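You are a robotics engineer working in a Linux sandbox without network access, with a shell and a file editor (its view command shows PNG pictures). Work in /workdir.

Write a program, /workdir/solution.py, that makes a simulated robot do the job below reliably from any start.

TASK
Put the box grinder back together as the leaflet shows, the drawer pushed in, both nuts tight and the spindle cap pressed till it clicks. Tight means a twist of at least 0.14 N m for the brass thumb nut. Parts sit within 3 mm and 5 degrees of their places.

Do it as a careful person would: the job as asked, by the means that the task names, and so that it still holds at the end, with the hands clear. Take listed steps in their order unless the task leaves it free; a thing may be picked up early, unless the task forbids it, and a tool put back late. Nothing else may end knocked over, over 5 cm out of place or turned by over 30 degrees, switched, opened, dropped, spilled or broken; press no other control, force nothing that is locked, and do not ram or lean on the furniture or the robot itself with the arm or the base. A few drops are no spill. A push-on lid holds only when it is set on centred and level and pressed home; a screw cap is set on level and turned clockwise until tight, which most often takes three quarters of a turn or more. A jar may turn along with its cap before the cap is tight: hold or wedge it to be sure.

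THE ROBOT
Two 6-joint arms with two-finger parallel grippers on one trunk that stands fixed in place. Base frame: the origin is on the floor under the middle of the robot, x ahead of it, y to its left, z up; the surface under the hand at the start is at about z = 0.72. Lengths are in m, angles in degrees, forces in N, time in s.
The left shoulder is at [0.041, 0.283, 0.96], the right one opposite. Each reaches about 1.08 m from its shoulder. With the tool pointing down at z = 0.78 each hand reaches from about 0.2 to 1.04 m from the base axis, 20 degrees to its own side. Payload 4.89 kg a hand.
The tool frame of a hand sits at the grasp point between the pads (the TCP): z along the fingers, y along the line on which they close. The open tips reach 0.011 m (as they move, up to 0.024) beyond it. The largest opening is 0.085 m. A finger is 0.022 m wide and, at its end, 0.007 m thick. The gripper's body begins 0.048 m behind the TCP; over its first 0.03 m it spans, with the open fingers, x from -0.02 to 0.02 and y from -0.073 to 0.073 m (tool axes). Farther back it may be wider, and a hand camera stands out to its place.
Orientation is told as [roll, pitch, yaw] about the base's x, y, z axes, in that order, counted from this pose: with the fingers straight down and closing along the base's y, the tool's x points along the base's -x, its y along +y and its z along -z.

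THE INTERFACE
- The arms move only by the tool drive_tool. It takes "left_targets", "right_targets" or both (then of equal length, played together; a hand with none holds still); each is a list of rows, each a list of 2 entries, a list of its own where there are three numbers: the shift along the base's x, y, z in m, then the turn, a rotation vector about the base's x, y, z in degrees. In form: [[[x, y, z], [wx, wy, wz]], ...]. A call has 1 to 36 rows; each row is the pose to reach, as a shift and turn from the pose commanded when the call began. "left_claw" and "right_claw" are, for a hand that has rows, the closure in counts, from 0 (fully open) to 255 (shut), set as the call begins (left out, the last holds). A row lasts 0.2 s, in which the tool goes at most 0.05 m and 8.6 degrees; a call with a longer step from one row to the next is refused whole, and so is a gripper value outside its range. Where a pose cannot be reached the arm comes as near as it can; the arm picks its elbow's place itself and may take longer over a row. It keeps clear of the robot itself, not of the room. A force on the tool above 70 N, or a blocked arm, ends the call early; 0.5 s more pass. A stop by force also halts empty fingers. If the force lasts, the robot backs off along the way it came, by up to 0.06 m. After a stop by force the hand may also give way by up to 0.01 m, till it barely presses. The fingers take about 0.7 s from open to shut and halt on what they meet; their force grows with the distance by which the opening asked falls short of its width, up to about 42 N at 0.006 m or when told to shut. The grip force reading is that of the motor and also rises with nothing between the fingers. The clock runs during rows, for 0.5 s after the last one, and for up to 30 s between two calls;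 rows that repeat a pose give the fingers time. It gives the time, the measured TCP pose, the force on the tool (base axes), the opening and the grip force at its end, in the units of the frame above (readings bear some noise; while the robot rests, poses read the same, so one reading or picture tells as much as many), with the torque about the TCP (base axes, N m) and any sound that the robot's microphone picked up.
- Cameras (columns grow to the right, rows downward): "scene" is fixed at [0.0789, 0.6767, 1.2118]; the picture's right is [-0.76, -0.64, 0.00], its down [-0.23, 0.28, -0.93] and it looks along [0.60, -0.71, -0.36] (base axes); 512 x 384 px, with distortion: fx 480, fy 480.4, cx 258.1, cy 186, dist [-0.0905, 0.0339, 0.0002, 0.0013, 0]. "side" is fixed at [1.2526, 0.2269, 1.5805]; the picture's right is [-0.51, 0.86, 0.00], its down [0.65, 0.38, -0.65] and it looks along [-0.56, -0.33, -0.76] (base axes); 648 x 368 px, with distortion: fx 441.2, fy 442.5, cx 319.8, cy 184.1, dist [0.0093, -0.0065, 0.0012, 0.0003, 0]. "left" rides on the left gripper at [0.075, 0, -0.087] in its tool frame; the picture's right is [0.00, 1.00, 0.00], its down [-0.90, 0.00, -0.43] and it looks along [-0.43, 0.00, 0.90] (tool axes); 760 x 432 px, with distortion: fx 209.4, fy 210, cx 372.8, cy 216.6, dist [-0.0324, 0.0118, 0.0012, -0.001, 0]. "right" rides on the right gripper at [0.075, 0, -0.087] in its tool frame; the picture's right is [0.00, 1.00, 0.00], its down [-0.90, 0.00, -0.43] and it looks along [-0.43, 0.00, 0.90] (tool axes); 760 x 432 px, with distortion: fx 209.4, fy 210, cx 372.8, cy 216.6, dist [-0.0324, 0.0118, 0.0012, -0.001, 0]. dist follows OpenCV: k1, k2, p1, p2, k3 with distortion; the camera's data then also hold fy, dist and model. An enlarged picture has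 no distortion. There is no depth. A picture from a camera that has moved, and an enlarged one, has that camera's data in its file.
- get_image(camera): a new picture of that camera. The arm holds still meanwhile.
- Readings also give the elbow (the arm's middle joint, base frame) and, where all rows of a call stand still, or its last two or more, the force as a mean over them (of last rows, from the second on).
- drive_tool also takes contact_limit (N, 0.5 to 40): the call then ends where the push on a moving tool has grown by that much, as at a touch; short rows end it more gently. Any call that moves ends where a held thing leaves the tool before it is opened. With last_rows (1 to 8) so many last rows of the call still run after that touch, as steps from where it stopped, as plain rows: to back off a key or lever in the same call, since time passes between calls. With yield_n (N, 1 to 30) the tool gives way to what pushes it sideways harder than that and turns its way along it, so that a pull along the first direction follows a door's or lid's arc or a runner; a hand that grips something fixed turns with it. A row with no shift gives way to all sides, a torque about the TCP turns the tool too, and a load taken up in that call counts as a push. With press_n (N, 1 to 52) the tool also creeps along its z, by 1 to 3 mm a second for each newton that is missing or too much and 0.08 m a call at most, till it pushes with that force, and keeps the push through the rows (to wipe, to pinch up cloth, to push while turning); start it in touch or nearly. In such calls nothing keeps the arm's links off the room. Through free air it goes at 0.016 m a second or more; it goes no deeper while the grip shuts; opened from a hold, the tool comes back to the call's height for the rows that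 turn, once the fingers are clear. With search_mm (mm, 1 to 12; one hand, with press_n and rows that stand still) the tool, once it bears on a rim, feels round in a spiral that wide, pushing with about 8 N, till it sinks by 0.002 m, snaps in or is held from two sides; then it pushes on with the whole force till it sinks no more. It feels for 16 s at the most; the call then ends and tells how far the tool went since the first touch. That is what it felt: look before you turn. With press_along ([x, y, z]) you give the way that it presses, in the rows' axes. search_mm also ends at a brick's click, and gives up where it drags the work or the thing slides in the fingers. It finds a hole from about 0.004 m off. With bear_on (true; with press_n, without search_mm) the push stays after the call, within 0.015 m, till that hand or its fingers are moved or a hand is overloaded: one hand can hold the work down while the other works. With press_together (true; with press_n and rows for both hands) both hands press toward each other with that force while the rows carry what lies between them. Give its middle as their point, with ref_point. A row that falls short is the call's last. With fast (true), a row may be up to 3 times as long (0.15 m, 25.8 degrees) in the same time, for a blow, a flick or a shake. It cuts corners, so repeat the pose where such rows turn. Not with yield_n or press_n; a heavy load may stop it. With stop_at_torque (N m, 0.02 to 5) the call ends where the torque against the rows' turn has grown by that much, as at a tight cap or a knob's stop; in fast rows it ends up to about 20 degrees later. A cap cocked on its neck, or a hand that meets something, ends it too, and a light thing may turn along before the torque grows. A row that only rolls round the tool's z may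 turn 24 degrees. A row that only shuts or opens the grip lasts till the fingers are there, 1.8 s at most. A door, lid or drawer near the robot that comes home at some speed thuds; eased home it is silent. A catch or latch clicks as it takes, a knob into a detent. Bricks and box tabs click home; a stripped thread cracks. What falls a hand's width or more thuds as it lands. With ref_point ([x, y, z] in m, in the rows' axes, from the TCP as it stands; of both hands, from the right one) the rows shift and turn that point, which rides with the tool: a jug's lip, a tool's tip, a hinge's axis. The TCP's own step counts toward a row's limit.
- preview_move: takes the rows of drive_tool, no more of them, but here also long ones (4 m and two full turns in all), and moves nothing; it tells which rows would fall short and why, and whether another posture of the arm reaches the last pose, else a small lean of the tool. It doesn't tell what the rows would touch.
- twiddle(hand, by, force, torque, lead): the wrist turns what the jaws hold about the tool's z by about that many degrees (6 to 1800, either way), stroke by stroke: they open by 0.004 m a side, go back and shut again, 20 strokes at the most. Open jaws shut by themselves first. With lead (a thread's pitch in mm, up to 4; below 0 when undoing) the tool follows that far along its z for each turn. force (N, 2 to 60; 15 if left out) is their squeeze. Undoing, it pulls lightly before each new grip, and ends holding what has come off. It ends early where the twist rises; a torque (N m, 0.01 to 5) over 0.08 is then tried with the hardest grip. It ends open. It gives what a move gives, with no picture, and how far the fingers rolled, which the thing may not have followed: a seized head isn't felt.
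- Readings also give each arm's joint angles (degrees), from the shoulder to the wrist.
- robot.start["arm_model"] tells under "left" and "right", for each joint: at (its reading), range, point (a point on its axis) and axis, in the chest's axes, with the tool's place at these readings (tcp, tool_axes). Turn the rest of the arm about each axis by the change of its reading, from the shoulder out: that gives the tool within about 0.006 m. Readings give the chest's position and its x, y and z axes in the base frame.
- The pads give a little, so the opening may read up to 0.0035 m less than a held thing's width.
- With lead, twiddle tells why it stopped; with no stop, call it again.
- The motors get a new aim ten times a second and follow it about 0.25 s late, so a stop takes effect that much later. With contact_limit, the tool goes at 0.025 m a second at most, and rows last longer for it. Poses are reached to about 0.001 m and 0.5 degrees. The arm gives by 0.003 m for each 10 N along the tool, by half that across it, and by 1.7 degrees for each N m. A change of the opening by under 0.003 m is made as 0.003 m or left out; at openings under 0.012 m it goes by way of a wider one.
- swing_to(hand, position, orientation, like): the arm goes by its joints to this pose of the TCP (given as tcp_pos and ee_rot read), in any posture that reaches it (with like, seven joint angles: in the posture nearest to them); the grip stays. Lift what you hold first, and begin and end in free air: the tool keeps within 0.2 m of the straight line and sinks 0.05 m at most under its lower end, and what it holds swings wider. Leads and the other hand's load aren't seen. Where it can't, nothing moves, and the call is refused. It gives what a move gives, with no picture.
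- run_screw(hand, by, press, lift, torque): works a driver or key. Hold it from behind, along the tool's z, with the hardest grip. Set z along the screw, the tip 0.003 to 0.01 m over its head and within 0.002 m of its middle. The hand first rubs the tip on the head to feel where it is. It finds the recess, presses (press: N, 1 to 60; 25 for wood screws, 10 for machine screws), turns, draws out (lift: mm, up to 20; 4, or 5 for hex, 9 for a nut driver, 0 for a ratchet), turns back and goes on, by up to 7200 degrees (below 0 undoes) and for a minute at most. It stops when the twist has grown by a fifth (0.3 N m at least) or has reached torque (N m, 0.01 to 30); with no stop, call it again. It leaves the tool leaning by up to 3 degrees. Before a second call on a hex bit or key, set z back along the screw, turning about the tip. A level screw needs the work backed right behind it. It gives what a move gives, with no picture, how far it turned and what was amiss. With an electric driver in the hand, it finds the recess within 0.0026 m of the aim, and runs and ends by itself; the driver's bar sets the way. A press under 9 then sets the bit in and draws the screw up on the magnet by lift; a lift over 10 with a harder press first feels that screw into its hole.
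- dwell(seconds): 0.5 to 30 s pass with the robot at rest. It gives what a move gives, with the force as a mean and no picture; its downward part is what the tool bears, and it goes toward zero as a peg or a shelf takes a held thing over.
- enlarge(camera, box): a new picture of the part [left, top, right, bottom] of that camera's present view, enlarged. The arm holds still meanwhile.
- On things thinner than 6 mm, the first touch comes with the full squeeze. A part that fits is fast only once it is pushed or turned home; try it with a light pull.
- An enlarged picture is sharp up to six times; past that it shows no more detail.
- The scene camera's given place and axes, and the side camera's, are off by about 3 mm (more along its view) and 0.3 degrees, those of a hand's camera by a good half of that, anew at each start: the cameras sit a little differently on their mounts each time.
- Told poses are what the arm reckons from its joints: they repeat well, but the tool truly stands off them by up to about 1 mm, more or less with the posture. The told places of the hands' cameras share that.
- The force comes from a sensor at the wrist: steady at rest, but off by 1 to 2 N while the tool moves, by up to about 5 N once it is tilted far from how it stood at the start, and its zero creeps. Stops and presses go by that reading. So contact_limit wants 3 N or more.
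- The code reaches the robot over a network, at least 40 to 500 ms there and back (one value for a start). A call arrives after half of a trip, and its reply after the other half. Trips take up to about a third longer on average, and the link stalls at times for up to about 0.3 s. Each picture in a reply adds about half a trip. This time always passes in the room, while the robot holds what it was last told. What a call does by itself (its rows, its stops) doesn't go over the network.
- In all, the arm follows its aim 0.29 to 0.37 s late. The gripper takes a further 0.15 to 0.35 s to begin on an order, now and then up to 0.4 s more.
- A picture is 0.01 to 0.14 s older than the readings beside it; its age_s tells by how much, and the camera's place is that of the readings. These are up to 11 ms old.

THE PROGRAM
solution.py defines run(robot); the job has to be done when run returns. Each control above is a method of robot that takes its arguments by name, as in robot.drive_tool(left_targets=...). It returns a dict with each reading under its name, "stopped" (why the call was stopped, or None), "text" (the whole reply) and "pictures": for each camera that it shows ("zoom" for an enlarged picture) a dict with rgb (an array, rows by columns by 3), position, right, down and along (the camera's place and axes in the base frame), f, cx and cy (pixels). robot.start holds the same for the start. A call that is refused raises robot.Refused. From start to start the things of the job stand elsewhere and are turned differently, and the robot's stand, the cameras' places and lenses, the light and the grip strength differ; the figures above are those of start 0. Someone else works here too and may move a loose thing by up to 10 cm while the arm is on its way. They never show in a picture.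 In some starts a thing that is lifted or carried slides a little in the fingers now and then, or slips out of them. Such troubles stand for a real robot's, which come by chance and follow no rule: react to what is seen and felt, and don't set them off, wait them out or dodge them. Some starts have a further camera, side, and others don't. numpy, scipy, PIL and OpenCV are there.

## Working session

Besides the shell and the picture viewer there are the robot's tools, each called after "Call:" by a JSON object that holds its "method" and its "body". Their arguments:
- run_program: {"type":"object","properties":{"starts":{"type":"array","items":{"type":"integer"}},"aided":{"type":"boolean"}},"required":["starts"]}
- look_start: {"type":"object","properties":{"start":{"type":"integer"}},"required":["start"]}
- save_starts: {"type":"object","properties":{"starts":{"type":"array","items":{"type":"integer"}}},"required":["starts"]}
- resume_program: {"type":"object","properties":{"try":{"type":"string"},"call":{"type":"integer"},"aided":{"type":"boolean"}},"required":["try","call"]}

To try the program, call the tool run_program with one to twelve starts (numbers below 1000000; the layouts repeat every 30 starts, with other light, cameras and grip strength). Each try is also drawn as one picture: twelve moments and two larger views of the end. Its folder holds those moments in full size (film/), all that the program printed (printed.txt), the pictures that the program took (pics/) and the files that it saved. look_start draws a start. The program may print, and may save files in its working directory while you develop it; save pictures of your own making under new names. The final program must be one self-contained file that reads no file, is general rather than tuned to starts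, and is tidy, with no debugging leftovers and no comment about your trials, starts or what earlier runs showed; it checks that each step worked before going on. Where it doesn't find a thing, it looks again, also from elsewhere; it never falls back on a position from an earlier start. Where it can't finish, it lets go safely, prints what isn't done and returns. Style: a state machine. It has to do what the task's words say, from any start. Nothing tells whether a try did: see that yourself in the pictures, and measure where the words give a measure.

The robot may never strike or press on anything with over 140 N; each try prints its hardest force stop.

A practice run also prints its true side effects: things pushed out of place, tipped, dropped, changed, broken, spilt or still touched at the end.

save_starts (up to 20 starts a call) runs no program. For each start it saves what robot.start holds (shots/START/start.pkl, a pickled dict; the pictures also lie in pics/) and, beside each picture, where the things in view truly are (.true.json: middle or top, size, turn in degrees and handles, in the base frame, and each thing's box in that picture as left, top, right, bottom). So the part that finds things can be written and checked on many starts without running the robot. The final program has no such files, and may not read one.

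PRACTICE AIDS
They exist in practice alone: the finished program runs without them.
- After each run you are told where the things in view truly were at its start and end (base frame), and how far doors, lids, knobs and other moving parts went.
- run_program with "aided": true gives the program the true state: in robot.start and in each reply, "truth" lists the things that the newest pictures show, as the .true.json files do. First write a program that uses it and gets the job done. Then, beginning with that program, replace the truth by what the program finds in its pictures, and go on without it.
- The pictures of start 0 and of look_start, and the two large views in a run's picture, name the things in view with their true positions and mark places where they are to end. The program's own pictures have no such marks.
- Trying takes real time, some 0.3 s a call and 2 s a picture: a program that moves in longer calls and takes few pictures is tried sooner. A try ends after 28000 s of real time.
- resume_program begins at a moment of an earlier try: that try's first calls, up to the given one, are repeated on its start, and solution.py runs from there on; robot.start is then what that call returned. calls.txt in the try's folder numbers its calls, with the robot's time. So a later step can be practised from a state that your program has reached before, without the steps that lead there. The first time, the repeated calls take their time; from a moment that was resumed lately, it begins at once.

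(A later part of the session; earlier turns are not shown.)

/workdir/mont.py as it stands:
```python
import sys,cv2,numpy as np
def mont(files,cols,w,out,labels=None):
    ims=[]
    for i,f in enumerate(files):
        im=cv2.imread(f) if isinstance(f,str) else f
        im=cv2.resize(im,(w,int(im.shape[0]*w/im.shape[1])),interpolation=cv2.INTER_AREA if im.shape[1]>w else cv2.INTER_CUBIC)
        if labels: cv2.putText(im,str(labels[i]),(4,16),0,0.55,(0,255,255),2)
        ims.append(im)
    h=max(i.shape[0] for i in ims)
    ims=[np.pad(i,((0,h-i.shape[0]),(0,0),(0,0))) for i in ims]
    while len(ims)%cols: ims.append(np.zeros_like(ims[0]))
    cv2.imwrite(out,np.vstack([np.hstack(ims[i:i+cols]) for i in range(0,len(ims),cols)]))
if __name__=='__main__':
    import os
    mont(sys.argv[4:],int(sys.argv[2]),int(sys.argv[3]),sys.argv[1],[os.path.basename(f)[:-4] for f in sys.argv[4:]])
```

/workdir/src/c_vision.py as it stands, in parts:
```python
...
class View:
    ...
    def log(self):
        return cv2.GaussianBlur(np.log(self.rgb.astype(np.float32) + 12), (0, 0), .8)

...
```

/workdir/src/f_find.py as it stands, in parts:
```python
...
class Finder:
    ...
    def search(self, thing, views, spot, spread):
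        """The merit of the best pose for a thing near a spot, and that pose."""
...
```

View /workdir/runs/030_start86/film.png

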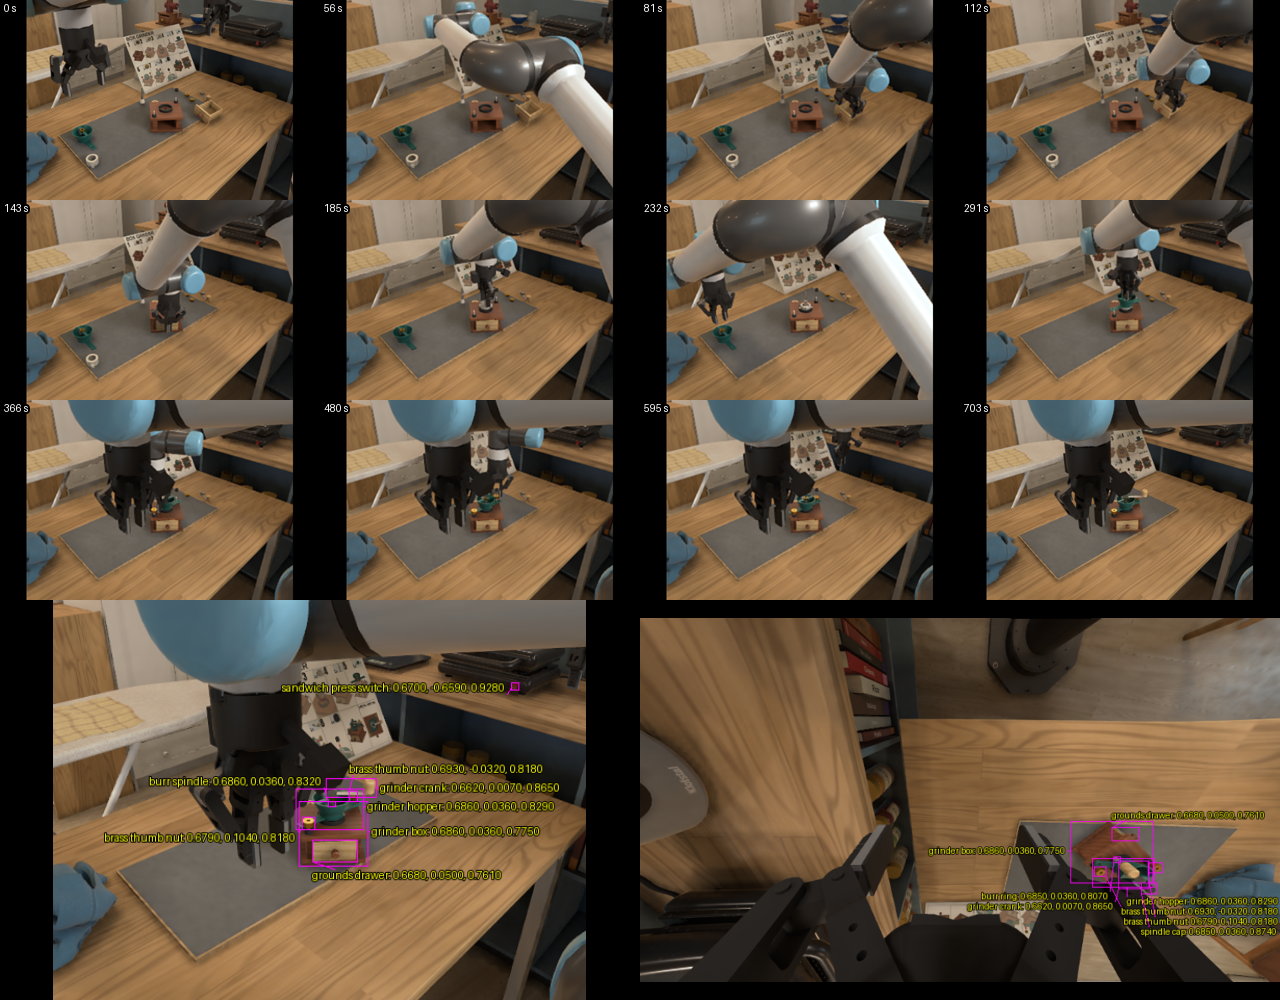

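```bash
cd /workdir && ls runs/030_start86/pics/*.png | tail -6; python3 mont.py v/m.png 2 700 $(ls runs/030_start86/pics/*.png | tail -4 | head -2) $(ls runs/030_start76/pics/*.png | tail -4|head -2)
```

```text
runs/030_start86/pics/408_zoom.png
runs/030_start86/pics/409_zoom.png
runs/030_start86/pics/411_zoom.png
runs/030_start86/pics/412_zoom.png
runs/030_start86/pics/415_zoom.png
runs/030_start86/pics/416_zoom.png
```

View /workdir/v/m.png

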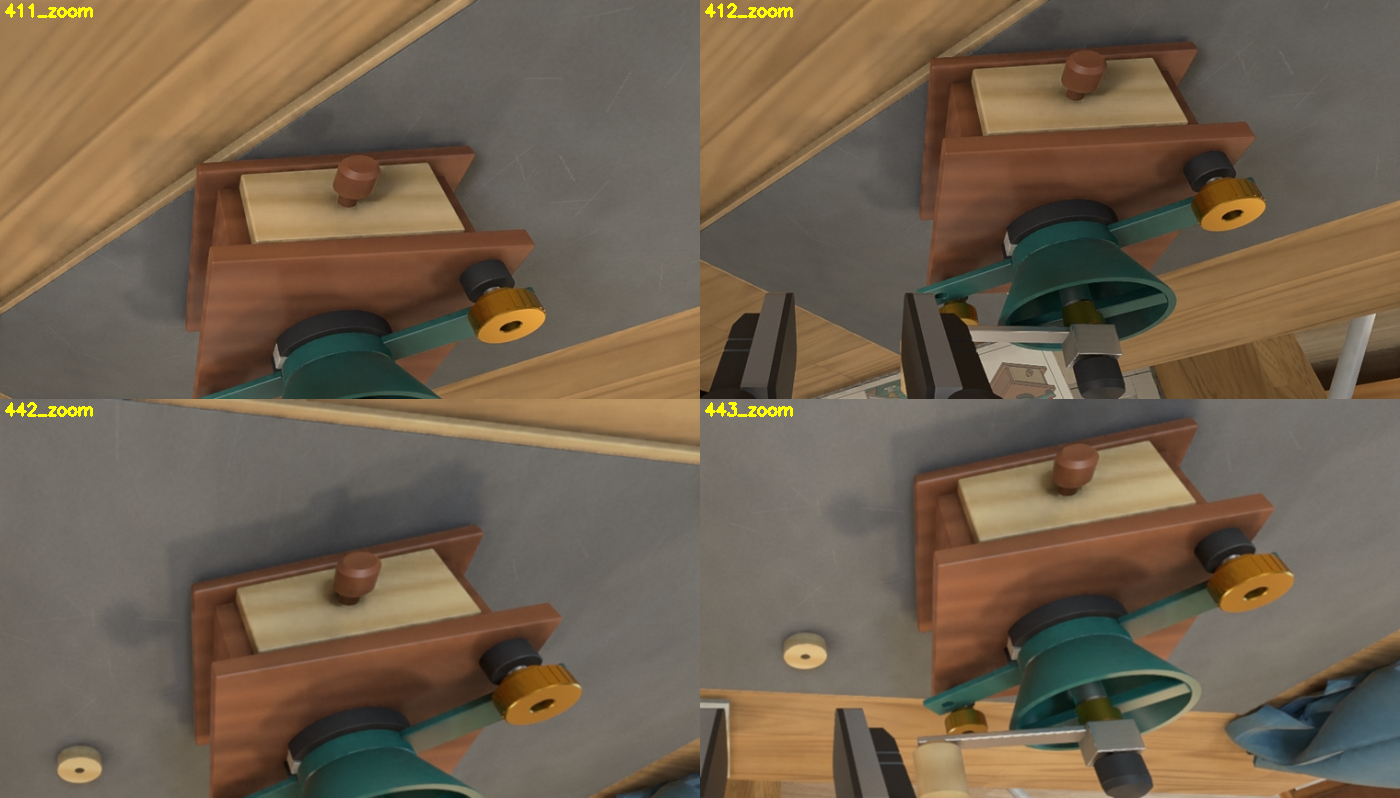

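```bash
cd /workdir && for r in runs/028_start{61,63,66,70,71,72,73,74,75,80} runs/030_*; do echo "== $r"; grep -E "hopper" $r/log.txt | grep -E "grip|refit|placed|TRUE|pick |short" | cut -c1-150 | awk '{$1="";$2="";print}' | grep -E "grip|placed|TRUE" | head -5; done; cat src/c_vision.py
```

```text
== runs/028_start61
  v53] grip hopper [0.96, 0.96] d[-0.13 0.1 0.04] r[-0.2 0.07 0.26] w16.9
  v61] grip hopper [0.96, 0.96] d[ 0.02 -0.12 0.09] r[ 0.15 0.12 -0.05] w16.9
  v64] grip hopper [0.96, 0.96] d[ 0.09 -0.04 0.06] r[0.04 0.07 0.11] w16.9
  v66] placed hopper (1.0 -0.2 77.5 y-134.9 t0.2)
== runs/028_start63
  v55] grip hopper [0.95, 0.95] d[ 0. -0.04 0.03] r[-0.06 0.07 0.3 ] w16.8
  v58] grip hopper [0.96, 0.96] d[ 0.04 -0.03 0.04] r[ 0.07 0.04 -0.01] w16.8
  v60] placed hopper (0.2 -0.3 77.5 y44.9 t0.1)
== runs/028_start66
  v65] grip hopper [0.96, 0.96] d[0.56 0.03 0.19] r[-0.12 0.36 -0.08] w16.8
  v73] grip hopper [0.97, 0.96] d[ 0.38 -0.07 0.15] r[0.06 0.24 0.23] w16.8
  v76] grip hopper [0.96, 0.96] d[-0.03 -0.02 0.04] r[ 0.07 -0.06 0.01] w16.8
  v78] placed hopper (0.4 -0.0 77.6 y44.9 t0.4)
== runs/028_start70
  v57] TRUE grinder hopper [814. 112. 751.] 0.0 0
  v58] TRUE grinder hopper [791. 107. 751.] 0.0 0
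  v66] grip hopper [0.69, 0.9] d[-5.87 1.22 -1.12] r[-1.16 -9.35 -2.98] w17.2
  v69] grip hopper [0.91, 0.91] d[-0.63 0.03 -0.19] r[ 0.23 -1.07 -0.83] w17.2
  v71] placed hopper (-0.1 0.1 77.7 y45.0 t0.3)
== runs/028_start71
  v55] grip hopper [0.95, 0.95] d[-0.05 -0.03 0.01] r[-0.12 -0.16 0.21] w16.8
  v58] grip hopper [0.93, 0.94] d[ 0.18 -0.03 -0.05] r[ 0.03 0.1 -0.12] w16.8
  v60] placed hopper (0.2 0.2 77.6 y45.0 t0.1)
== runs/028_start72
  v83] grip hopper [0.94, 0.94] d[ 0.04 -0.19 0.05] r[ 0.15 0.2 -0.19] w16.8
  v91] grip hopper [0.92, 0.92] d[ 0.23 -0.01 -0.04] r[-0.05 0.22 -0.12] w16.8
  v94] grip hopper [0.91, 0.91] d[ 0.16 0.01 -0.08] r[-0.06 0.07 0.03] w16.8
  v96] placed hopper (0.5 -0.3 78.1 y44.9 t0.1)
== runs/028_start73
  v55] grip hopper [0.96, 0.96] d[-0.21 -0.13 0.04] r[0.06 0.1 0.13] w16.8
  v58] grip hopper [0.94, 0.94] d[ 0.07 -0.06 -0.02] r[ 0.09 -0. -0.08] w16.8
  v60] placed hopper (-0.7 -0.3 77.8 y44.8 t0.1)
== runs/028_start74
  v55] grip hopper [0.96, 0.96] d[ 0.57 -0.06 -0.03] r[0.06 0.07 0.03] w16.8
  v58] grip hopper [0.95, 0.95] d[ 0.25 -0. -0.1 ] r[0.03 0.17 0.07] w16.8
  v60] placed hopper (0.6 0.3 77.8 y-135.1 t0.2)
== runs/028_start75
  v55] grip hopper [0.96, 0.96] d[-0.12 -0.09 -0.05] r[ 0.13 -0.11 0.04] w16.8
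  v58] grip hopper [0.95, 0.95] d[ 0.1 -0.02 -0. ] r[0.05 0.13 0.06] w16.8
== runs/028_start80
  v57] grip hopper [0.96, 0.96] d[ 0.32 0.01 -0.07] r[-0.09 -0.1 0.03] w16.9
  v65] grip hopper [0.96, 0.96] d[ 0.7 -0.08 -0.03] r[ 0.07 0.3 -0.1 ] w16.9
  v68] grip hopper [0.94, 0.94] d[ 0.13 -0.02 -0.04] r[0.06 0.07 0.02] w16.9
  v70] placed hopper (-0.6 -0.3 77.9 y-134.9 t0.1)
== runs/030_start76
  v58] grip hopper [0.95, 0.96] d[ 0.19 0.02 -0.24] r[-0.09 -0.3 0.29] w16.8
  v61] grip hopper [0.65, 0.65] d[0.86 0.05 0.75] r[0.11 0.23 1. ] w16.8
  v63] placed hopper (-0.2 1.5 77.3 y46.0 t1.2)
== runs/030_start77
  v60] grip hopper [0.96, 0.97] d[-0.12 -0.15 -0.15] r[0.11 0.05 0.12] w16.8
  v63] grip hopper [0.95, 0.95] d[ 0.09 -0.07 -0.03] r[0.14 0.03 0.03] w16.8
  v65] placed hopper (-0.2 0.5 77.7 y44.9 t0.1)
== runs/030_start78
  v58] grip hopper [0.96, 0.96] d[ 0.06 -0.11 0.02] r[ 0. -0.04 0.16] w16.8
  v61] grip hopper [0.95, 0.95] d[ 0.26 -0.07 -0.14] r[0.1 0.13 0.05] w16.8
  v63] placed hopper (0.1 -0.3 77.7 y45.0 t0.0)
== runs/030_start81
  v61] TRUE grinder hopper [807. 264. 751.] 0.0 0
  v61] TRUE grinder hopper [788. 260. 751.] 1.0 0
  v76] grip hopper [0.91, 0.91] d[-0.17 -0.06 0.28] r[-0.03 0.13 0.3 ] w16.8
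  v79] grip hopper [0.93, 0.93] d[ 0.08 -0.06 0.14] r[ 0.15 0.16 -0.07] w16.8
  v81] placed hopper (-0.1 0.1 77.5 y45.3 t0.2)
== runs/030_start82
  v64] grip hopper [0.97, 0.97] d[-0.09 -0.22 0.2 ] r[ 0.21 0.17 -0.24] w16.6
  v67] grip hopper [0.91, 0.72] d[ 0.36 -0.07 0.82] r[ 0.12 -0.04 -3.05] w16.6
  v68] grip hopper [0.95, 0.96] d[-0.08 0.05 0.6 ] r[-0.07 0.1 -0.14] w16.6
  v71] grip hopper [0.96, 0.96] d[-0.14 -0.02 0.38] r[-0.03 -0.04 -0.04] w16.6
  v73] placed hopper (-0.6 0.0 77.8 y45.3 t0.4)
== runs/030_start84
  v58] grip hopper [0.96, 0.96] d[ 0.22 -0.02 0.02] r[0.09 0.11 0.05] w16.7
  v61] grip hopper [0.95, 0.95] d[-0.1 -0.04 0.07] r[ 0.09 -0.07 0.03] w16.7
  v63] placed hopper (-0.1 -0.4 77.6 y44.7 t0.1)
== runs/030_start85
  v72] grip hopper [0.95, 0.95] d[0.11 0.01 0.01] r[-0.07 0.27 0.35] w16.7
  v75] grip hopper [0.94, 0.94] d[ 0.09 -0.05 0.06] r[ 0.06 0.01 -0.03] w16.7
  v77] placed hopper (0.3 0.4 77.6 y44.7 t0.0)
== runs/030_start86
  v54] grip hopper [0.96, 0.96] d[ 0.15 -0.04 0.1 ] r[-0.07 -0.05 0.46] w16.7
  v57] grip hopper [0.75, 0.73] d[0.44 0.01 0.6 ] r[0.1 0.06 0.24] w16.7
  v59] placed hopper (0.3 0.2 77.4 y46.0 t0.5)
== runs/030_start87
  v53] grip hopper [0.95, 0.96] d[-0.07 -0.02 0.06] r[ 0.01 0.04 -0.04] w16.8
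  v56] grip hopper [0.94, 0.94] d[ 0.04 -0.03 -0.02] r[ 0.05 -0.05 -0.09] w16.8
  v58] placed hopper (0.1 -0.0 77.7 y45.2 t0.2)
== runs/030_start88
  v51] grip hopper [0.97, 0.97] d[-0.35 0.1 0.14] r[-0.14 -0.07 0.15] w16.8
  v54] grip hopper [0.96, 0.96] d[ 0.22 0.01 -0.07] r[-0. 0.19 -0.1 ] w16.8
  v56] placed hopper (-0.0 -0.1 77.6 y44.8 t0.2)
== runs/030_start89
  v60] grip hopper [0.97, 0.97] d[-0.05 -0.02 0.1 ] r[-0.05 -0.02 0.13] w16.7
  v63] grip hopper [0.96, 0.96] d[-0.06 -0.02 0.09] r[-0. -0.04 -0.02] w16.7
  v65] placed hopper (-0.0 0.2 77.4 y44.8 t0.1)


# ---------------------------------------------------------------- pictures

class View:
    """A picture, with the place of its camera and the solids that may stand in its way."""

    def __init__(self, data, camera, solids, tint):
        self.rgb, self.f, self.centre = data['rgb'], data['f'], np.array([data['cx'], data['cy']])
        self.camera, self.solids, self.tint = camera, solids, tint
        self.size = np.array(self.rgb.shape[1::-1])

    def log(self):
        return cv2.GaussianBlur(np.log(self.rgb.astype(np.float32) + 12), (0, 0), .8)

    @property
    def eye(self):
        return self.camera[:3, 3]

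    def project(self, points):
        q = (points - self.eye) @ self.camera[:3, :3]
        return q[..., :2] / np.maximum(q[..., 2:], 1e-3) * self.f + self.centre

    def on_plane(self, uv, height):
        way = np.concatenate([(uv - self.centre) / self.f, np.ones_like(uv[..., :1])], -1) @ self.camera[:3, :3].T
        return self.eye + way * (height - self.eye[2]) / np.minimum(way[..., 2:], -1e-3)

    def pixel(self, point):
        """The size of a pixel at a point."""
        return abs((point - self.eye) @ self.camera[:3, 2]) / self.f

    def within(self, uv, margin=3):
        return ((uv > margin) & (uv < self.size - 1 - margin)).all(-1)

    def sees(self, points, others=()):
        seen = self.within(self.project(points))
        for shape, T in (*self.solids, *others):
            seen[seen] = ~shape.hides(apply(inv(T), points[seen]), apply(inv(T), self.eye))
        return seen

    def edge_points(self, shape, T, others=(), most=500):
        """The points of a shape's edges that show here, their pixels, and the edges' normals in the picture."""
        points, tangents = shape.edges(apply(inv(T), self.eye), most)
        points, tangents = apply(T, points), tangents @ T[:3, :3].T
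        seen = self.sees(points, others)
        points, tangents = points[seen], tangents[seen]
        uv = self.project(points)
        return points, uv, unit(self.project(points + 1e-4 * tangents) - uv)[:, ::-1] * [1, -1]

    def find_edges(self, uv, normals, reach):
        """How far along its normal the likeliest edge lies from each pixel, and how clear it is (0 to 1)."""
        steps = np.arange(-reach - 1.5, reach + 1.6, .5)
        across = uv[:, None] + steps[:, None] * normals[:, None]
        profile = sum(sample(self.log, across + k * normals[:, None, ::-1] * [1, -1]) for k in (-2, 0, 2)) / 3
        slope = np.linalg.norm(profile[:, 2:] - profile[:, :-2], axis=2)
        peak = (slope[:, 1:-1] >= slope[:, 2:]) & (slope[:, 1:-1] > slope[:, :-2])
        merit = peak * np.minimum(slope[:, 1:-1], .25) * np.exp(-2 * (steps[2:-2] / reach) ** 2)
        i, j = np.arange(len(uv)), merit.argmax(1)
        a, b, c = slope[i, j], slope[i, j + 1], slope[i, j + 2]
        offset = steps[j + 2] + .25 * (a - c) / np.minimum(a - 2 * b + c, -1e-6)
        return np.clip(offset, -reach, reach), np.clip((b - .02) / .08, 0, 1) * peak[i, j]

    def uncovered(self, others):
        """1 where the picture shows neither the gripper nor these solids."""
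        mask = np.ones(self.size[::-1], np.float32)
        pieces = [(np.array(list(itertools.product(*block.T))), T) for shape, T in self.solids for block in shape.blocks]
        for corners, T in pieces + [(shape.hull, T) for shape, T in others]:
            corners = apply(T, corners)
            corners = corners[(corners - self.eye) @ self.camera[:3, 2] > .005]
            if len(corners):
                cv2.fillConvexPoly(mask, cv2.convexHull(self.project(corners).astype(np.int32)), 0)
        return cv2.erode(mask, np.ones((7, 7)))

    def likeness(self, logs):
        """How much each of these pixel values looks like each material (0 to 1)."""
        colour = (chroma(logs) - self.tint)[..., None, :]
        return np.exp(-.5 * (((colour - COLOURS[:, :3]) / COLOURS[:, 3:]) ** 2).sum(-1))

    def looks_pale(self, logs):
        return (self.likeness(logs)[..., WHITE] > .15) | (logs[..., 2] > self.tint[2] - self.tint[1] + .4)


def chroma(logs):
    return np.stack([logs[..., 0] - logs[..., 1], logs[..., 1] - logs[..., 2], logs[..., 1]], -1)


def tint_of(views):
    """The colour that the work board has in these pictures, judged by the wooden table."""
    colour = np.vstack([chroma(view.log[::5, ::5]).reshape(-1, 3) for view in views])
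    wood = np.array([.24, .38, 0])
    for spread in (.15, .08, .05):
        wood = np.median(colour[np.linalg.norm(colour[:, :2] - wood[:2], axis=1) < spread], 0)
    return (wood - [.19, .30, .28]).astype(np.float32)


def edge_maps(logs):
    """For eight directions of an edge's normal, how clearly such an edge shows at or next to each pixel."""
    gx, gy = (cv2.Sobel(logs, cv2.CV_32F, *d, scale=.25) for d in ((1, 0), (0, 1)))
    slopes = [np.linalg.norm(gx * np.cos(a) + gy * np.sin(a), axis=2) for a in np.arange(8, dtype=np.float32) * np.pi / 8]
    maps = [np.clip((slopes[k] - slopes[k - 4] - .02) / .15, 0, 1) * (slopes[k] > 2 * slopes[k - 4]) for k in range(8)]
    return np.stack([.5 * cv2.GaussianBlur(cv2.dilate(m, np.ones((3, 3))), (0, 0), 1) + .5 * cv2.blur(m, (2, 2)) for m in maps], -1)


def edge_bins(normals):
    return np.round(np.arctan2(normals[:, 1], normals[:, 0]) * 8 / np.pi).astype(int) % 8


def sample(image, uv):
    uv = uv.astype(np.float32)
    return cv2.remap(image, uv[..., 0], uv[..., 1], cv2.INTER_LINEAR, borderMode=cv2.BORDER_REPLICATE)


def fit(shape, T, views, doubt, reach, others=(), axes=np.eye(3), wobble=.3):
    """Move a shape till its edges lie on those in the pictures.
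    doubt: how far off T may be, along and about the axes (mm, degrees); reach: the same for its edges (mm);
    wobble: how far each camera may stand off its told place (mm)."""
    total = np.zeros(6 + 3 * len(views))
    firmness = np.array([*doubt] + [wobble] * 3 * len(views), float) ** -2
    for k in range(6):
        rows, gaps, clear, scales = [], [], [], []
        pivot = apply(T, shape.middle)
        for i, view in enumerate(views):
            shift = total[6 + 3 * i:9 + 3 * i] * MM
            points, uv, normals = view.edge_points(shape, shifted(T, shift), others)
            if len(points) < 6:
                continue
            pixels = max(3, min(40, reach * MM / view.pixel(pivot)) * .62 ** k)
            gap, weight = view.find_edges(uv, normals, pixels)
            slope = np.stack([((view.project(points + 1e-2 * MM * e) - uv) * normals).sum(1) / 1e-2 for e in (X, Y, Z)], 1)
            row = np.zeros((len(points), len(total)))
            row[:, :3] = slope @ axes
            row[:, 3:6] = np.radians(np.cross((points - pivot - shift) / MM, slope)) @ axes
            row[:, 6 + 3 * i:9 + 3 * i] = slope
            rows.append(row)
            gaps.append(gap)
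            clear.append(weight)
            scales.append(np.full(len(gap), pixels / 3.5))
        if not rows:
            break
        J, gap, clear, scale = np.vstack(rows), np.hstack(gaps), np.hstack(clear), np.hstack(scales)
        step = np.zeros(len(total))
        for _ in range(6):
            weight = clear / (1 + ((gap - J @ step) / scale) ** 2) / (6 * scale ** 2)
            step = np.linalg.solve(J.T @ (J * weight[:, None]) + np.diag(firmness), J.T @ (weight * gap) - firmness * total)
        total += step
        T = shifted(turned(T, turn(axes @ step[3:6]), pivot), axes @ step[:3] * MM)
    return T


def edge_support(shape, T, view, others=()):
    """For each point of a shape's edges that the picture should show, how clearly it does (0 to 1)."""
    _, uv, normals = view.edge_points(shape, T, others)
    if len(uv) < 6:
        return np.zeros(0)
    slack = max(1.2, np.clip(shape.radius / 60, .3 * MM, .8 * MM) / view.pixel(apply(T, shape.middle)))
    gap, clear = view.find_edges(uv, normals, 2.5 * slack)
    return np.sqrt(clear) * np.exp(-.5 * (gap / slack) ** 2)


def agreement(shape, T, views, others=()):
    """The share of a shape's edges that show in the pictures."""
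    support = np.hstack([[]] + [edge_support(shape, T, view, others) for view in views])
    return float(support.mean()) if len(support) > 25 else 0.0


def true_mount(view, tool, width):
    """Where a hand's camera sits in the tool frame, judged by the finger pads in its picture."""
    shape = pads_shape(width)
    points, _, normals = view.edge_points(shape, tool)
    shifts = np.mgrid[-12:13, -12:13, -12:13:2].reshape(3, -1).T * MM / 2
    u, v = np.clip(view.project(points + shifts[:, None]) + .5, 0, view.size - 1).astype(int).transpose(2, 0, 1)
    score = edge_maps(cv2.GaussianBlur(view.log, (0, 0), 1))[v, u, edge_bins(normals)].mean(1)
    seen = fit(shape, shifted(tool, shifts[score.argmax()]), [view], (2, 2, 2, .12, .12, .12), 1.2, wobble=.001)
    return inv(seen) @ view.camera
```

```bash
cd /workdir && cat > v/ag.py <<'E'
import sys,re,glob,collections,numpy as np
D=collections.defaultdict(list)
for r in sys.argv[1:]:
  for d in sorted(glob.glob(f'/workdir/runs/{r}_start*')):
    st=''; s=d.split('start')[1]
    for l in open(d+'/log.txt'):
        m=re.search(r'v(\d+)\] ## (\w+)',l)
        if m: st=m[2]
        m=re.search(r'v(\d+)\]\s+grip (\w+ )?(\w+) \[([^\]]*)\]',l)
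        if m: D['grip',m[3],st].append((max(map(float,m[4].split(','))),s,m[1]))
        m=re.search(r'v(\d+)\]\s+refit (\w+ )?(\w+) (True|False) ([\d.]+)',l)
        if m: D['refit',m[3],st].append((float(m[5]),s,m[1]))
        m=re.search(r'v(\d+)\]\s+search (\w+ )?(\w+) (-?[\d.]+)',l)
        if m: D['search',m[3],st].append((float(m[4]),s,m[1]))
for k in sorted(D):
    v=sorted(D[k]); a=np.array([x[0] for x in v])
    print(*k,len(a),'q',np.percentile(a,[25,50,75]).round(2),'low',' '.join(f'{x[0]:.2f}@{x[1]}v{x[2]}' for x in v[:7]))
E
python3 v/ag.py 028 030; cat exp/ov.py
```

```text
grip box carry 13 q [0.91 0.93 0.94] low 0.87@73v20 0.89@72v20 0.90@89v22 0.91@63v20 0.91@81v22 0.93@75v20 0.93@78v20
grip box set_down 13 q [0.91 0.93 0.93] low 0.86@72v21 0.86@73v21 0.88@89v23 0.91@81v23 0.92@75v21 0.92@78v21 0.93@63v21
grip cap carry 23 q [0.87 0.89 0.91] low 0.81@81v132 0.82@70v127 0.85@71v99 0.86@85v132 0.87@77v104 0.87@84v102 0.87@85v137
grip cap insert 20 q [0.87 0.88 0.9 ] low 0.80@70v130 0.82@71v102 0.83@81v135 0.85@84v105 0.86@77v107 0.87@72v183 0.87@73v165
grip cap set_down 2 q [0.92 0.92 0.93] low 0.92@85v133 0.93@85v128
grip crank carry 30 q [0.9  0.92 0.95] low 0.82@80v121 0.87@84v93 0.88@80v100 0.88@81v115 0.89@72v162 0.90@72v171 0.90@73v90
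grip crank insert 23 q [0.92 0.94 0.96] low 0.87@72v174 0.89@84v96 0.90@80v124 0.90@80v128 0.92@66v114 0.92@66v118 0.92@74v93
grip crank set_down 5 q [0.89 0.91 0.92] low 0.84@73v91 0.89@72v163 0.91@89v112 0.92@82v119 0.93@80v113
grip drawer carry 30 q [0.78 0.82 0.85] low 0.65@81v43 0.67@72v30 0.73@74v26 0.73@82v35 0.74@72v42 0.75@75v26 0.78@80v24
grip drawer insert 24 q [0.78 0.81 0.84] low 0.66@81v42 0.70@81v46 0.71@72v29 0.75@82v38 0.76@82v34 0.77@75v29 0.78@74v29
grip drawer set_down 2 q [0.78 0.82 0.85] low 0.75@72v38 0.88@76v25
grip hopper carry 26 q [0.95 0.96 0.96] low 0.90@70v66 0.91@81v76 0.92@72v91 0.94@72v83 0.95@63v55 0.95@71v55 0.95@85v72
grip hopper insert 22 q [0.93 0.94 0.96] low 0.65@76v61 0.75@86v57 0.91@70v69 0.91@72v94 0.91@82v67 0.93@81v79 0.94@71v58
grip nut carry 49 q [0.91 0.93 0.94] low 0.84@70v98 0.85@70v93 0.87@84v67 0.89@81v85 0.89@82v103 0.89@84v78 0.90@74v64
grip nut insert 44 q [0.92 0.93 0.95] low 0.87@84v81 0.88@84v70 0.89@76v81 0.89@80v88 0.90@70v78 0.90@74v67 0.90@76v70
grip nut set_down 4 q [0.85 0.9  0.93] low 0.81@70v94 0.86@70v99 0.93@89v70 0.94@72v124
grip ring carry 24 q [0.87 0.88 0.89] low 0.85@81v54 0.86@61v35 0.86@72v60 0.86@84v40 0.86@85v42 0.86@87v35 0.87@71v37
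grip ring insert 24 q [0.89 0.9  0.92] low 0.87@85v45 0.88@61v38 0.88@70v44 0.88@81v57 0.88@85v49 0.89@66v42 0.89@70v40
grip spindle carry 25 q [0.83 0.86 0.88] low 0.68@85v59 0.73@80v44 0.75@66v48 0.79@70v50 0.80@72v74 0.80@87v44 0.83@66v56
grip spindle insert 22 q [0.85 0.86 0.92] low 0.77@70v53 0.83@87v47 0.84@61v47 0.84@71v49 0.85@63v49 0.85@72v77 0.85@84v52
grip spindle set_down 2 q [0.81 0.82 0.82] low 0.81@66v49 0.82@72v70
refit box align 44 q [0.85 0.88 0.9 ] low 0.00@87v110 0.67@80v161 0.80@80v163 0.81@86v109 0.82@76v115 0.82@81v143 0.82@84v111
refit box carry 185 q [0.84 0.88 0.92] low 0.29@72v44 0.30@72v31 0.30@72v32 0.30@72v43 0.38@72v34 0.43@72v35 0.67@72v27
refit box choose 56 q [0.83 0.87 0.89] low 0.78@72v165 0.78@76v89 0.78@80v102 0.79@72v146 0.79@72v154 0.79@80v115 0.80@72v144
refit box insert 179 q [0.82 0.88 0.92] low 0.00@61v26 0.00@63v28 0.00@66v30 0.00@70v28 0.00@71v28 0.00@72v51 0.00@73v28
refit box inspect 22 q [0.83 0.84 0.87] low 0.78@76v119 0.79@86v111 0.81@81v149 0.81@87v114 0.82@77v121 0.83@77v123 0.83@78v121
refit box pick 13 q [0.92 0.95 0.95] low 0.91@73v19 0.92@72v19 0.92@81v21 0.92@89v21 0.94@63v19 0.95@70v19 0.95@75v19
refit box set_down 6 q [0.91 0.94 0.96] low 0.57@72v22 0.90@73v22 0.94@75v22 0.95@70v22 0.96@63v22 0.96@74v22
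refit box verify 245 q [0.86 0.88 0.91] low 0.00@71v69 0.74@80v79 0.76@74v71 0.77@72v187 0.77@86v68 0.78@81v105 0.79@72v185
refit cap pick 23 q [0.94 0.95 0.95] low 0.78@85v131 0.93@72v179 0.93@73v161 0.94@63v98 0.94@70v126 0.94@74v98 0.94@76v101
refit cap verify 20 q [0.69 0.83 0.88] low 0.58@86v105 0.60@85v144 0.61@87v104 0.66@80v159 0.66@81v139 0.70@72v187 0.72@66v131
refit crank align 137 q [0. 0. 0.] low 0.00@61v122 0.00@61v128 0.00@61v134 0.00@61v140 0.00@61v146 0.00@61v152 0.00@61v158
refit crank pick 28 q [0.86 0.92 0.95] low 0.17@89v99 0.72@78v92 0.83@74v89 0.84@80v111 0.85@72v161 0.85@73v89 0.86@72v149
refit crank verify 20 q [0.84 0.9  0.93] low 0.77@74v95 0.79@77v100 0.79@87v93 0.82@88v91 0.82@89v125 0.84@70v123 0.88@84v98
refit drawer inspect 11 q [0.86 0.87 0.88] low 0.85@78v121 0.85@86v113 0.86@77v123 0.86@81v151 0.87@76v121 0.87@88v114 0.88@84v121
refit drawer pick 25 q [0.84 0.85 0.88] low 0.72@72v41 0.76@74v25 0.82@61v23 0.82@71v25 0.84@72v25 0.84@75v25 0.84@80v23
refit drawer verify 21 q [0.84 0.85 0.88] low 0.78@77v38 0.79@63v33 0.80@72v56 0.82@82v42 0.83@87v31 0.84@66v35 0.84@71v33
refit hopper pick 26 q [0.93 0.95 0.96] low 0.21@70v58 0.91@81v75 0.92@72v82 0.92@85v71 0.93@70v65 0.93@72v90 0.93@76v57
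refit hopper verify 22 q [0.94 0.95 0.96] low 0.00@75v66 0.57@75v60 0.67@86v59 0.69@76v63 0.93@72v96 0.94@70v71 0.94@81v81
refit nut pick 50 q [0.89 0.91 0.92] low 0.00@72v127 0.00@82v76 0.08@85v91 0.86@70v97 0.87@73v74 0.88@63v74 0.88@70v92
refit nut verify 40 q [0.81 0.85 0.89] low 0.70@80v92 0.70@86v70 0.75@66v103 0.75@70v82 0.75@71v82 0.77@63v82 0.77@81v96
refit ring pick 21 q [0.97 0.97 0.97] low 0.95@73v36 0.96@66v38 0.96@74v36 0.96@85v41 0.96@89v41 0.97@61v34 0.97@63v36
refit ring verify 21 q [0.97 0.98 0.98] low 0.95@70v46 0.96@72v65 0.96@81v59 0.97@71v42 0.97@73v42 0.97@74v42 0.97@76v45
refit spindle choose 28 q [0.7  0.81 0.88] low 0.64@80v117 0.64@80v96 0.64@86v85 0.67@74v86 0.68@81v111 0.69@80v104 0.70@66v107
refit spindle pick 25 q [0.82 0.85 0.87] low 0.75@66v47 0.75@66v52 0.75@80v43 0.79@72v68 0.81@72v73 0.81@80v47 0.82@66v55
refit spindle verify 21 q [0.82 0.85 0.88] low 0.77@70v55 0.78@76v54 0.78@77v56 0.79@61v49 0.79@87v49 0.82@71v51 0.82@86v50
search box align 234 q [0.54 0.56 0.58] low 0.26@72v191 0.28@72v195 0.32@72v209 0.34@72v237 0.36@72v234 0.43@66v132 0.43@66v183
search box carry 1 q [0.94 0.94 0.94] low 0.94@72v46
search box set_down 7 q [0.84 0.9  0.98] low 0.83@89v25 0.84@77v25 0.85@78v23 0.90@81v25 0.93@84v23 1.02@82v25 1.03@85v25
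search box survey 21 q [0.9  0.93 0.97] low 0.79@89v18 0.83@71v20 0.85@81v18 0.86@73v16 0.87@87v18 0.90@66v22 0.90@84v16
search box verify 2 q [0.68 0.68 0.68] low 0.68@75v61 0.68@75v64
search cap choose 43 q [0.52 0.88 1.  ] low -1.00@73v108 -1.00@81v126 0.13@73v114 0.19@73v108 0.24@73v108 0.37@73v112 0.47@73v130
search cap survey 1 q [1.08 1.08 1.08] low 1.08@82v16
search crank choose 40 q [0.9  1.08 1.16] low -1.00@80v106 -0.06@80v108 -0.03@72v156 0.00@80v108 0.02@89v105 0.20@89v107 0.25@72v158
search crank survey 3 q [0.99 1.05 1.06] low 0.93@80v16 1.05@71v16 1.07@66v18
search drawer choose 27 q [0.91 0.96 1.  ] low 0.08@81v33 0.66@72v40 0.72@76v27 0.80@61v22 0.89@86v20 0.90@71v24 0.91@78v27
search hopper choose 50 q [-1.    1.04  1.15] low -1.00@61v55 -1.00@66v67 -1.00@70v60 -1.00@72v85 -1.00@75v103 -1.00@75v121 -1.00@75v122
search nut choose 60 q [0.94 1.04 1.1 ] low -1.00@70v87 -1.00@72v129 -1.00@82v78 -1.00@82v97 -1.00@85v93 0.80@80v83 0.81@70v96
search ring choose 21 q [1.04 1.06 1.11] low 0.84@66v37 0.87@71v35 1.00@75v35 1.01@86v34 1.02@84v38 1.04@74v35 1.04@77v40
search ring survey 1 q [0.77 0.77 0.77] low 0.77@66v16
search spindle choose 25 q [1.01 1.1  1.18] low 0.70@86v43 0.87@85v57 0.88@77v49 0.95@76v47 0.95@81v61 0.98@80v42 1.01@66v46
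search spindle survey 9 q [0.93 0.96 1.09] low 0.86@85v16 0.93@77v16 0.93@87v16 0.94@76v16 0.96@81v16 1.04@61v16 1.09@66v20
# offline viewer: python3 exp/ov.py RUN [tag-substring] [kind] -> v/ov.png
import sys,glob,pickle
exec(''.join(open(f).read() for f in sorted(glob.glob('/workdir/src/[a-z]_*.py'))))
from PIL import Image
np.set_printoptions(precision=2,suppress=True,linewidth=170)
def load(run):
    d=glob.glob(f'/workdir/runs/{run}*')[0]; L=pickle.load(open(d+'/log.pkl','rb')); fs=sorted(glob.glob(d+'/pics/*_zoom.png'),key=lambda f:int(f.split('/')[-1].split('_')[0]))
    fs=fs[len(fs)-len(L['views']):]
    class Lazy(dict):
        def __missing__(s,i):
            l=L['views'][i]
            v=View(dict(rgb=np.array(Image.open(fs[i]).convert('RGB')),f=l['f'],cx=l['cx'],cy=l['cy']),l['camera'],[(gripper_shape(round(l['width']/MM),False),l['tool'])],l['tint']); v.l=l; v.file=fs[i]; s[i]=v; return v
    return L,Lazy()
def world_of(L):
    W=World(); W.board,W.table,W.clutter=L['board'],L['table'],L['clutter']
    for n,T in L['poses'].items(): W[n].pose=T
    return W
def crop(v,items,size=300,others=(),pad=1.25,dots=True):
    sh,P=items[0]; c=apply(P,sh.middle); u=v.project(c); r=sh.radius*pad/v.pixel(c); k=size/2/r
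    M=np.array([[k,0,size/2-k*u[0]],[0,k,size/2-k*u[1]]]); im=cv2.warpAffine(v.rgb[...,::-1],M,(size,size))
    for sh,P in items if dots else ():
        for u in v.edge_points(sh,P,others,most=2000)[1]: cv2.circle(im,tuple(np.round((M@[*u,1])*8).astype(int)),5,(255,255,0),-1,cv2.LINE_AA,3)
    return im
def sheet(ims,out='/workdir/v/ov.png',cols=5):
    while len(ims)%cols: ims.append(0*ims[0])
    cv2.imwrite(out,np.vstack([np.hstack(ims[i:i+cols]) for i in range(0,len(ims),cols)]))
if __name__=='__main__':
    L,V=load(sys.argv[1]); tag=sys.argv[2] if len(sys.argv)>2 else ''; kinds=sys.argv[3].split(',') if len(sys.argv)>3 and sys.argv[3] else None
    size=int(sys.argv[4]) if len(sys.argv)>4 else 260; ims=[]
    for t,kind,T,ids,others in L['fits']:
        if tag in t and (not kinds or kind in kinds):
            for i in ids:
                im=crop(V[i],[(SHAPES[kind],T)],size,[(SHAPES[k],P) for k,P in others]); cv2.putText(im,f'{i} {t}',(3,12),0,.42,(0,0,255),1); ims.append(im)
    print(len(ims)); sheet(ims[-30:],cols=min(len(ims),max(1,1500//size)))
```

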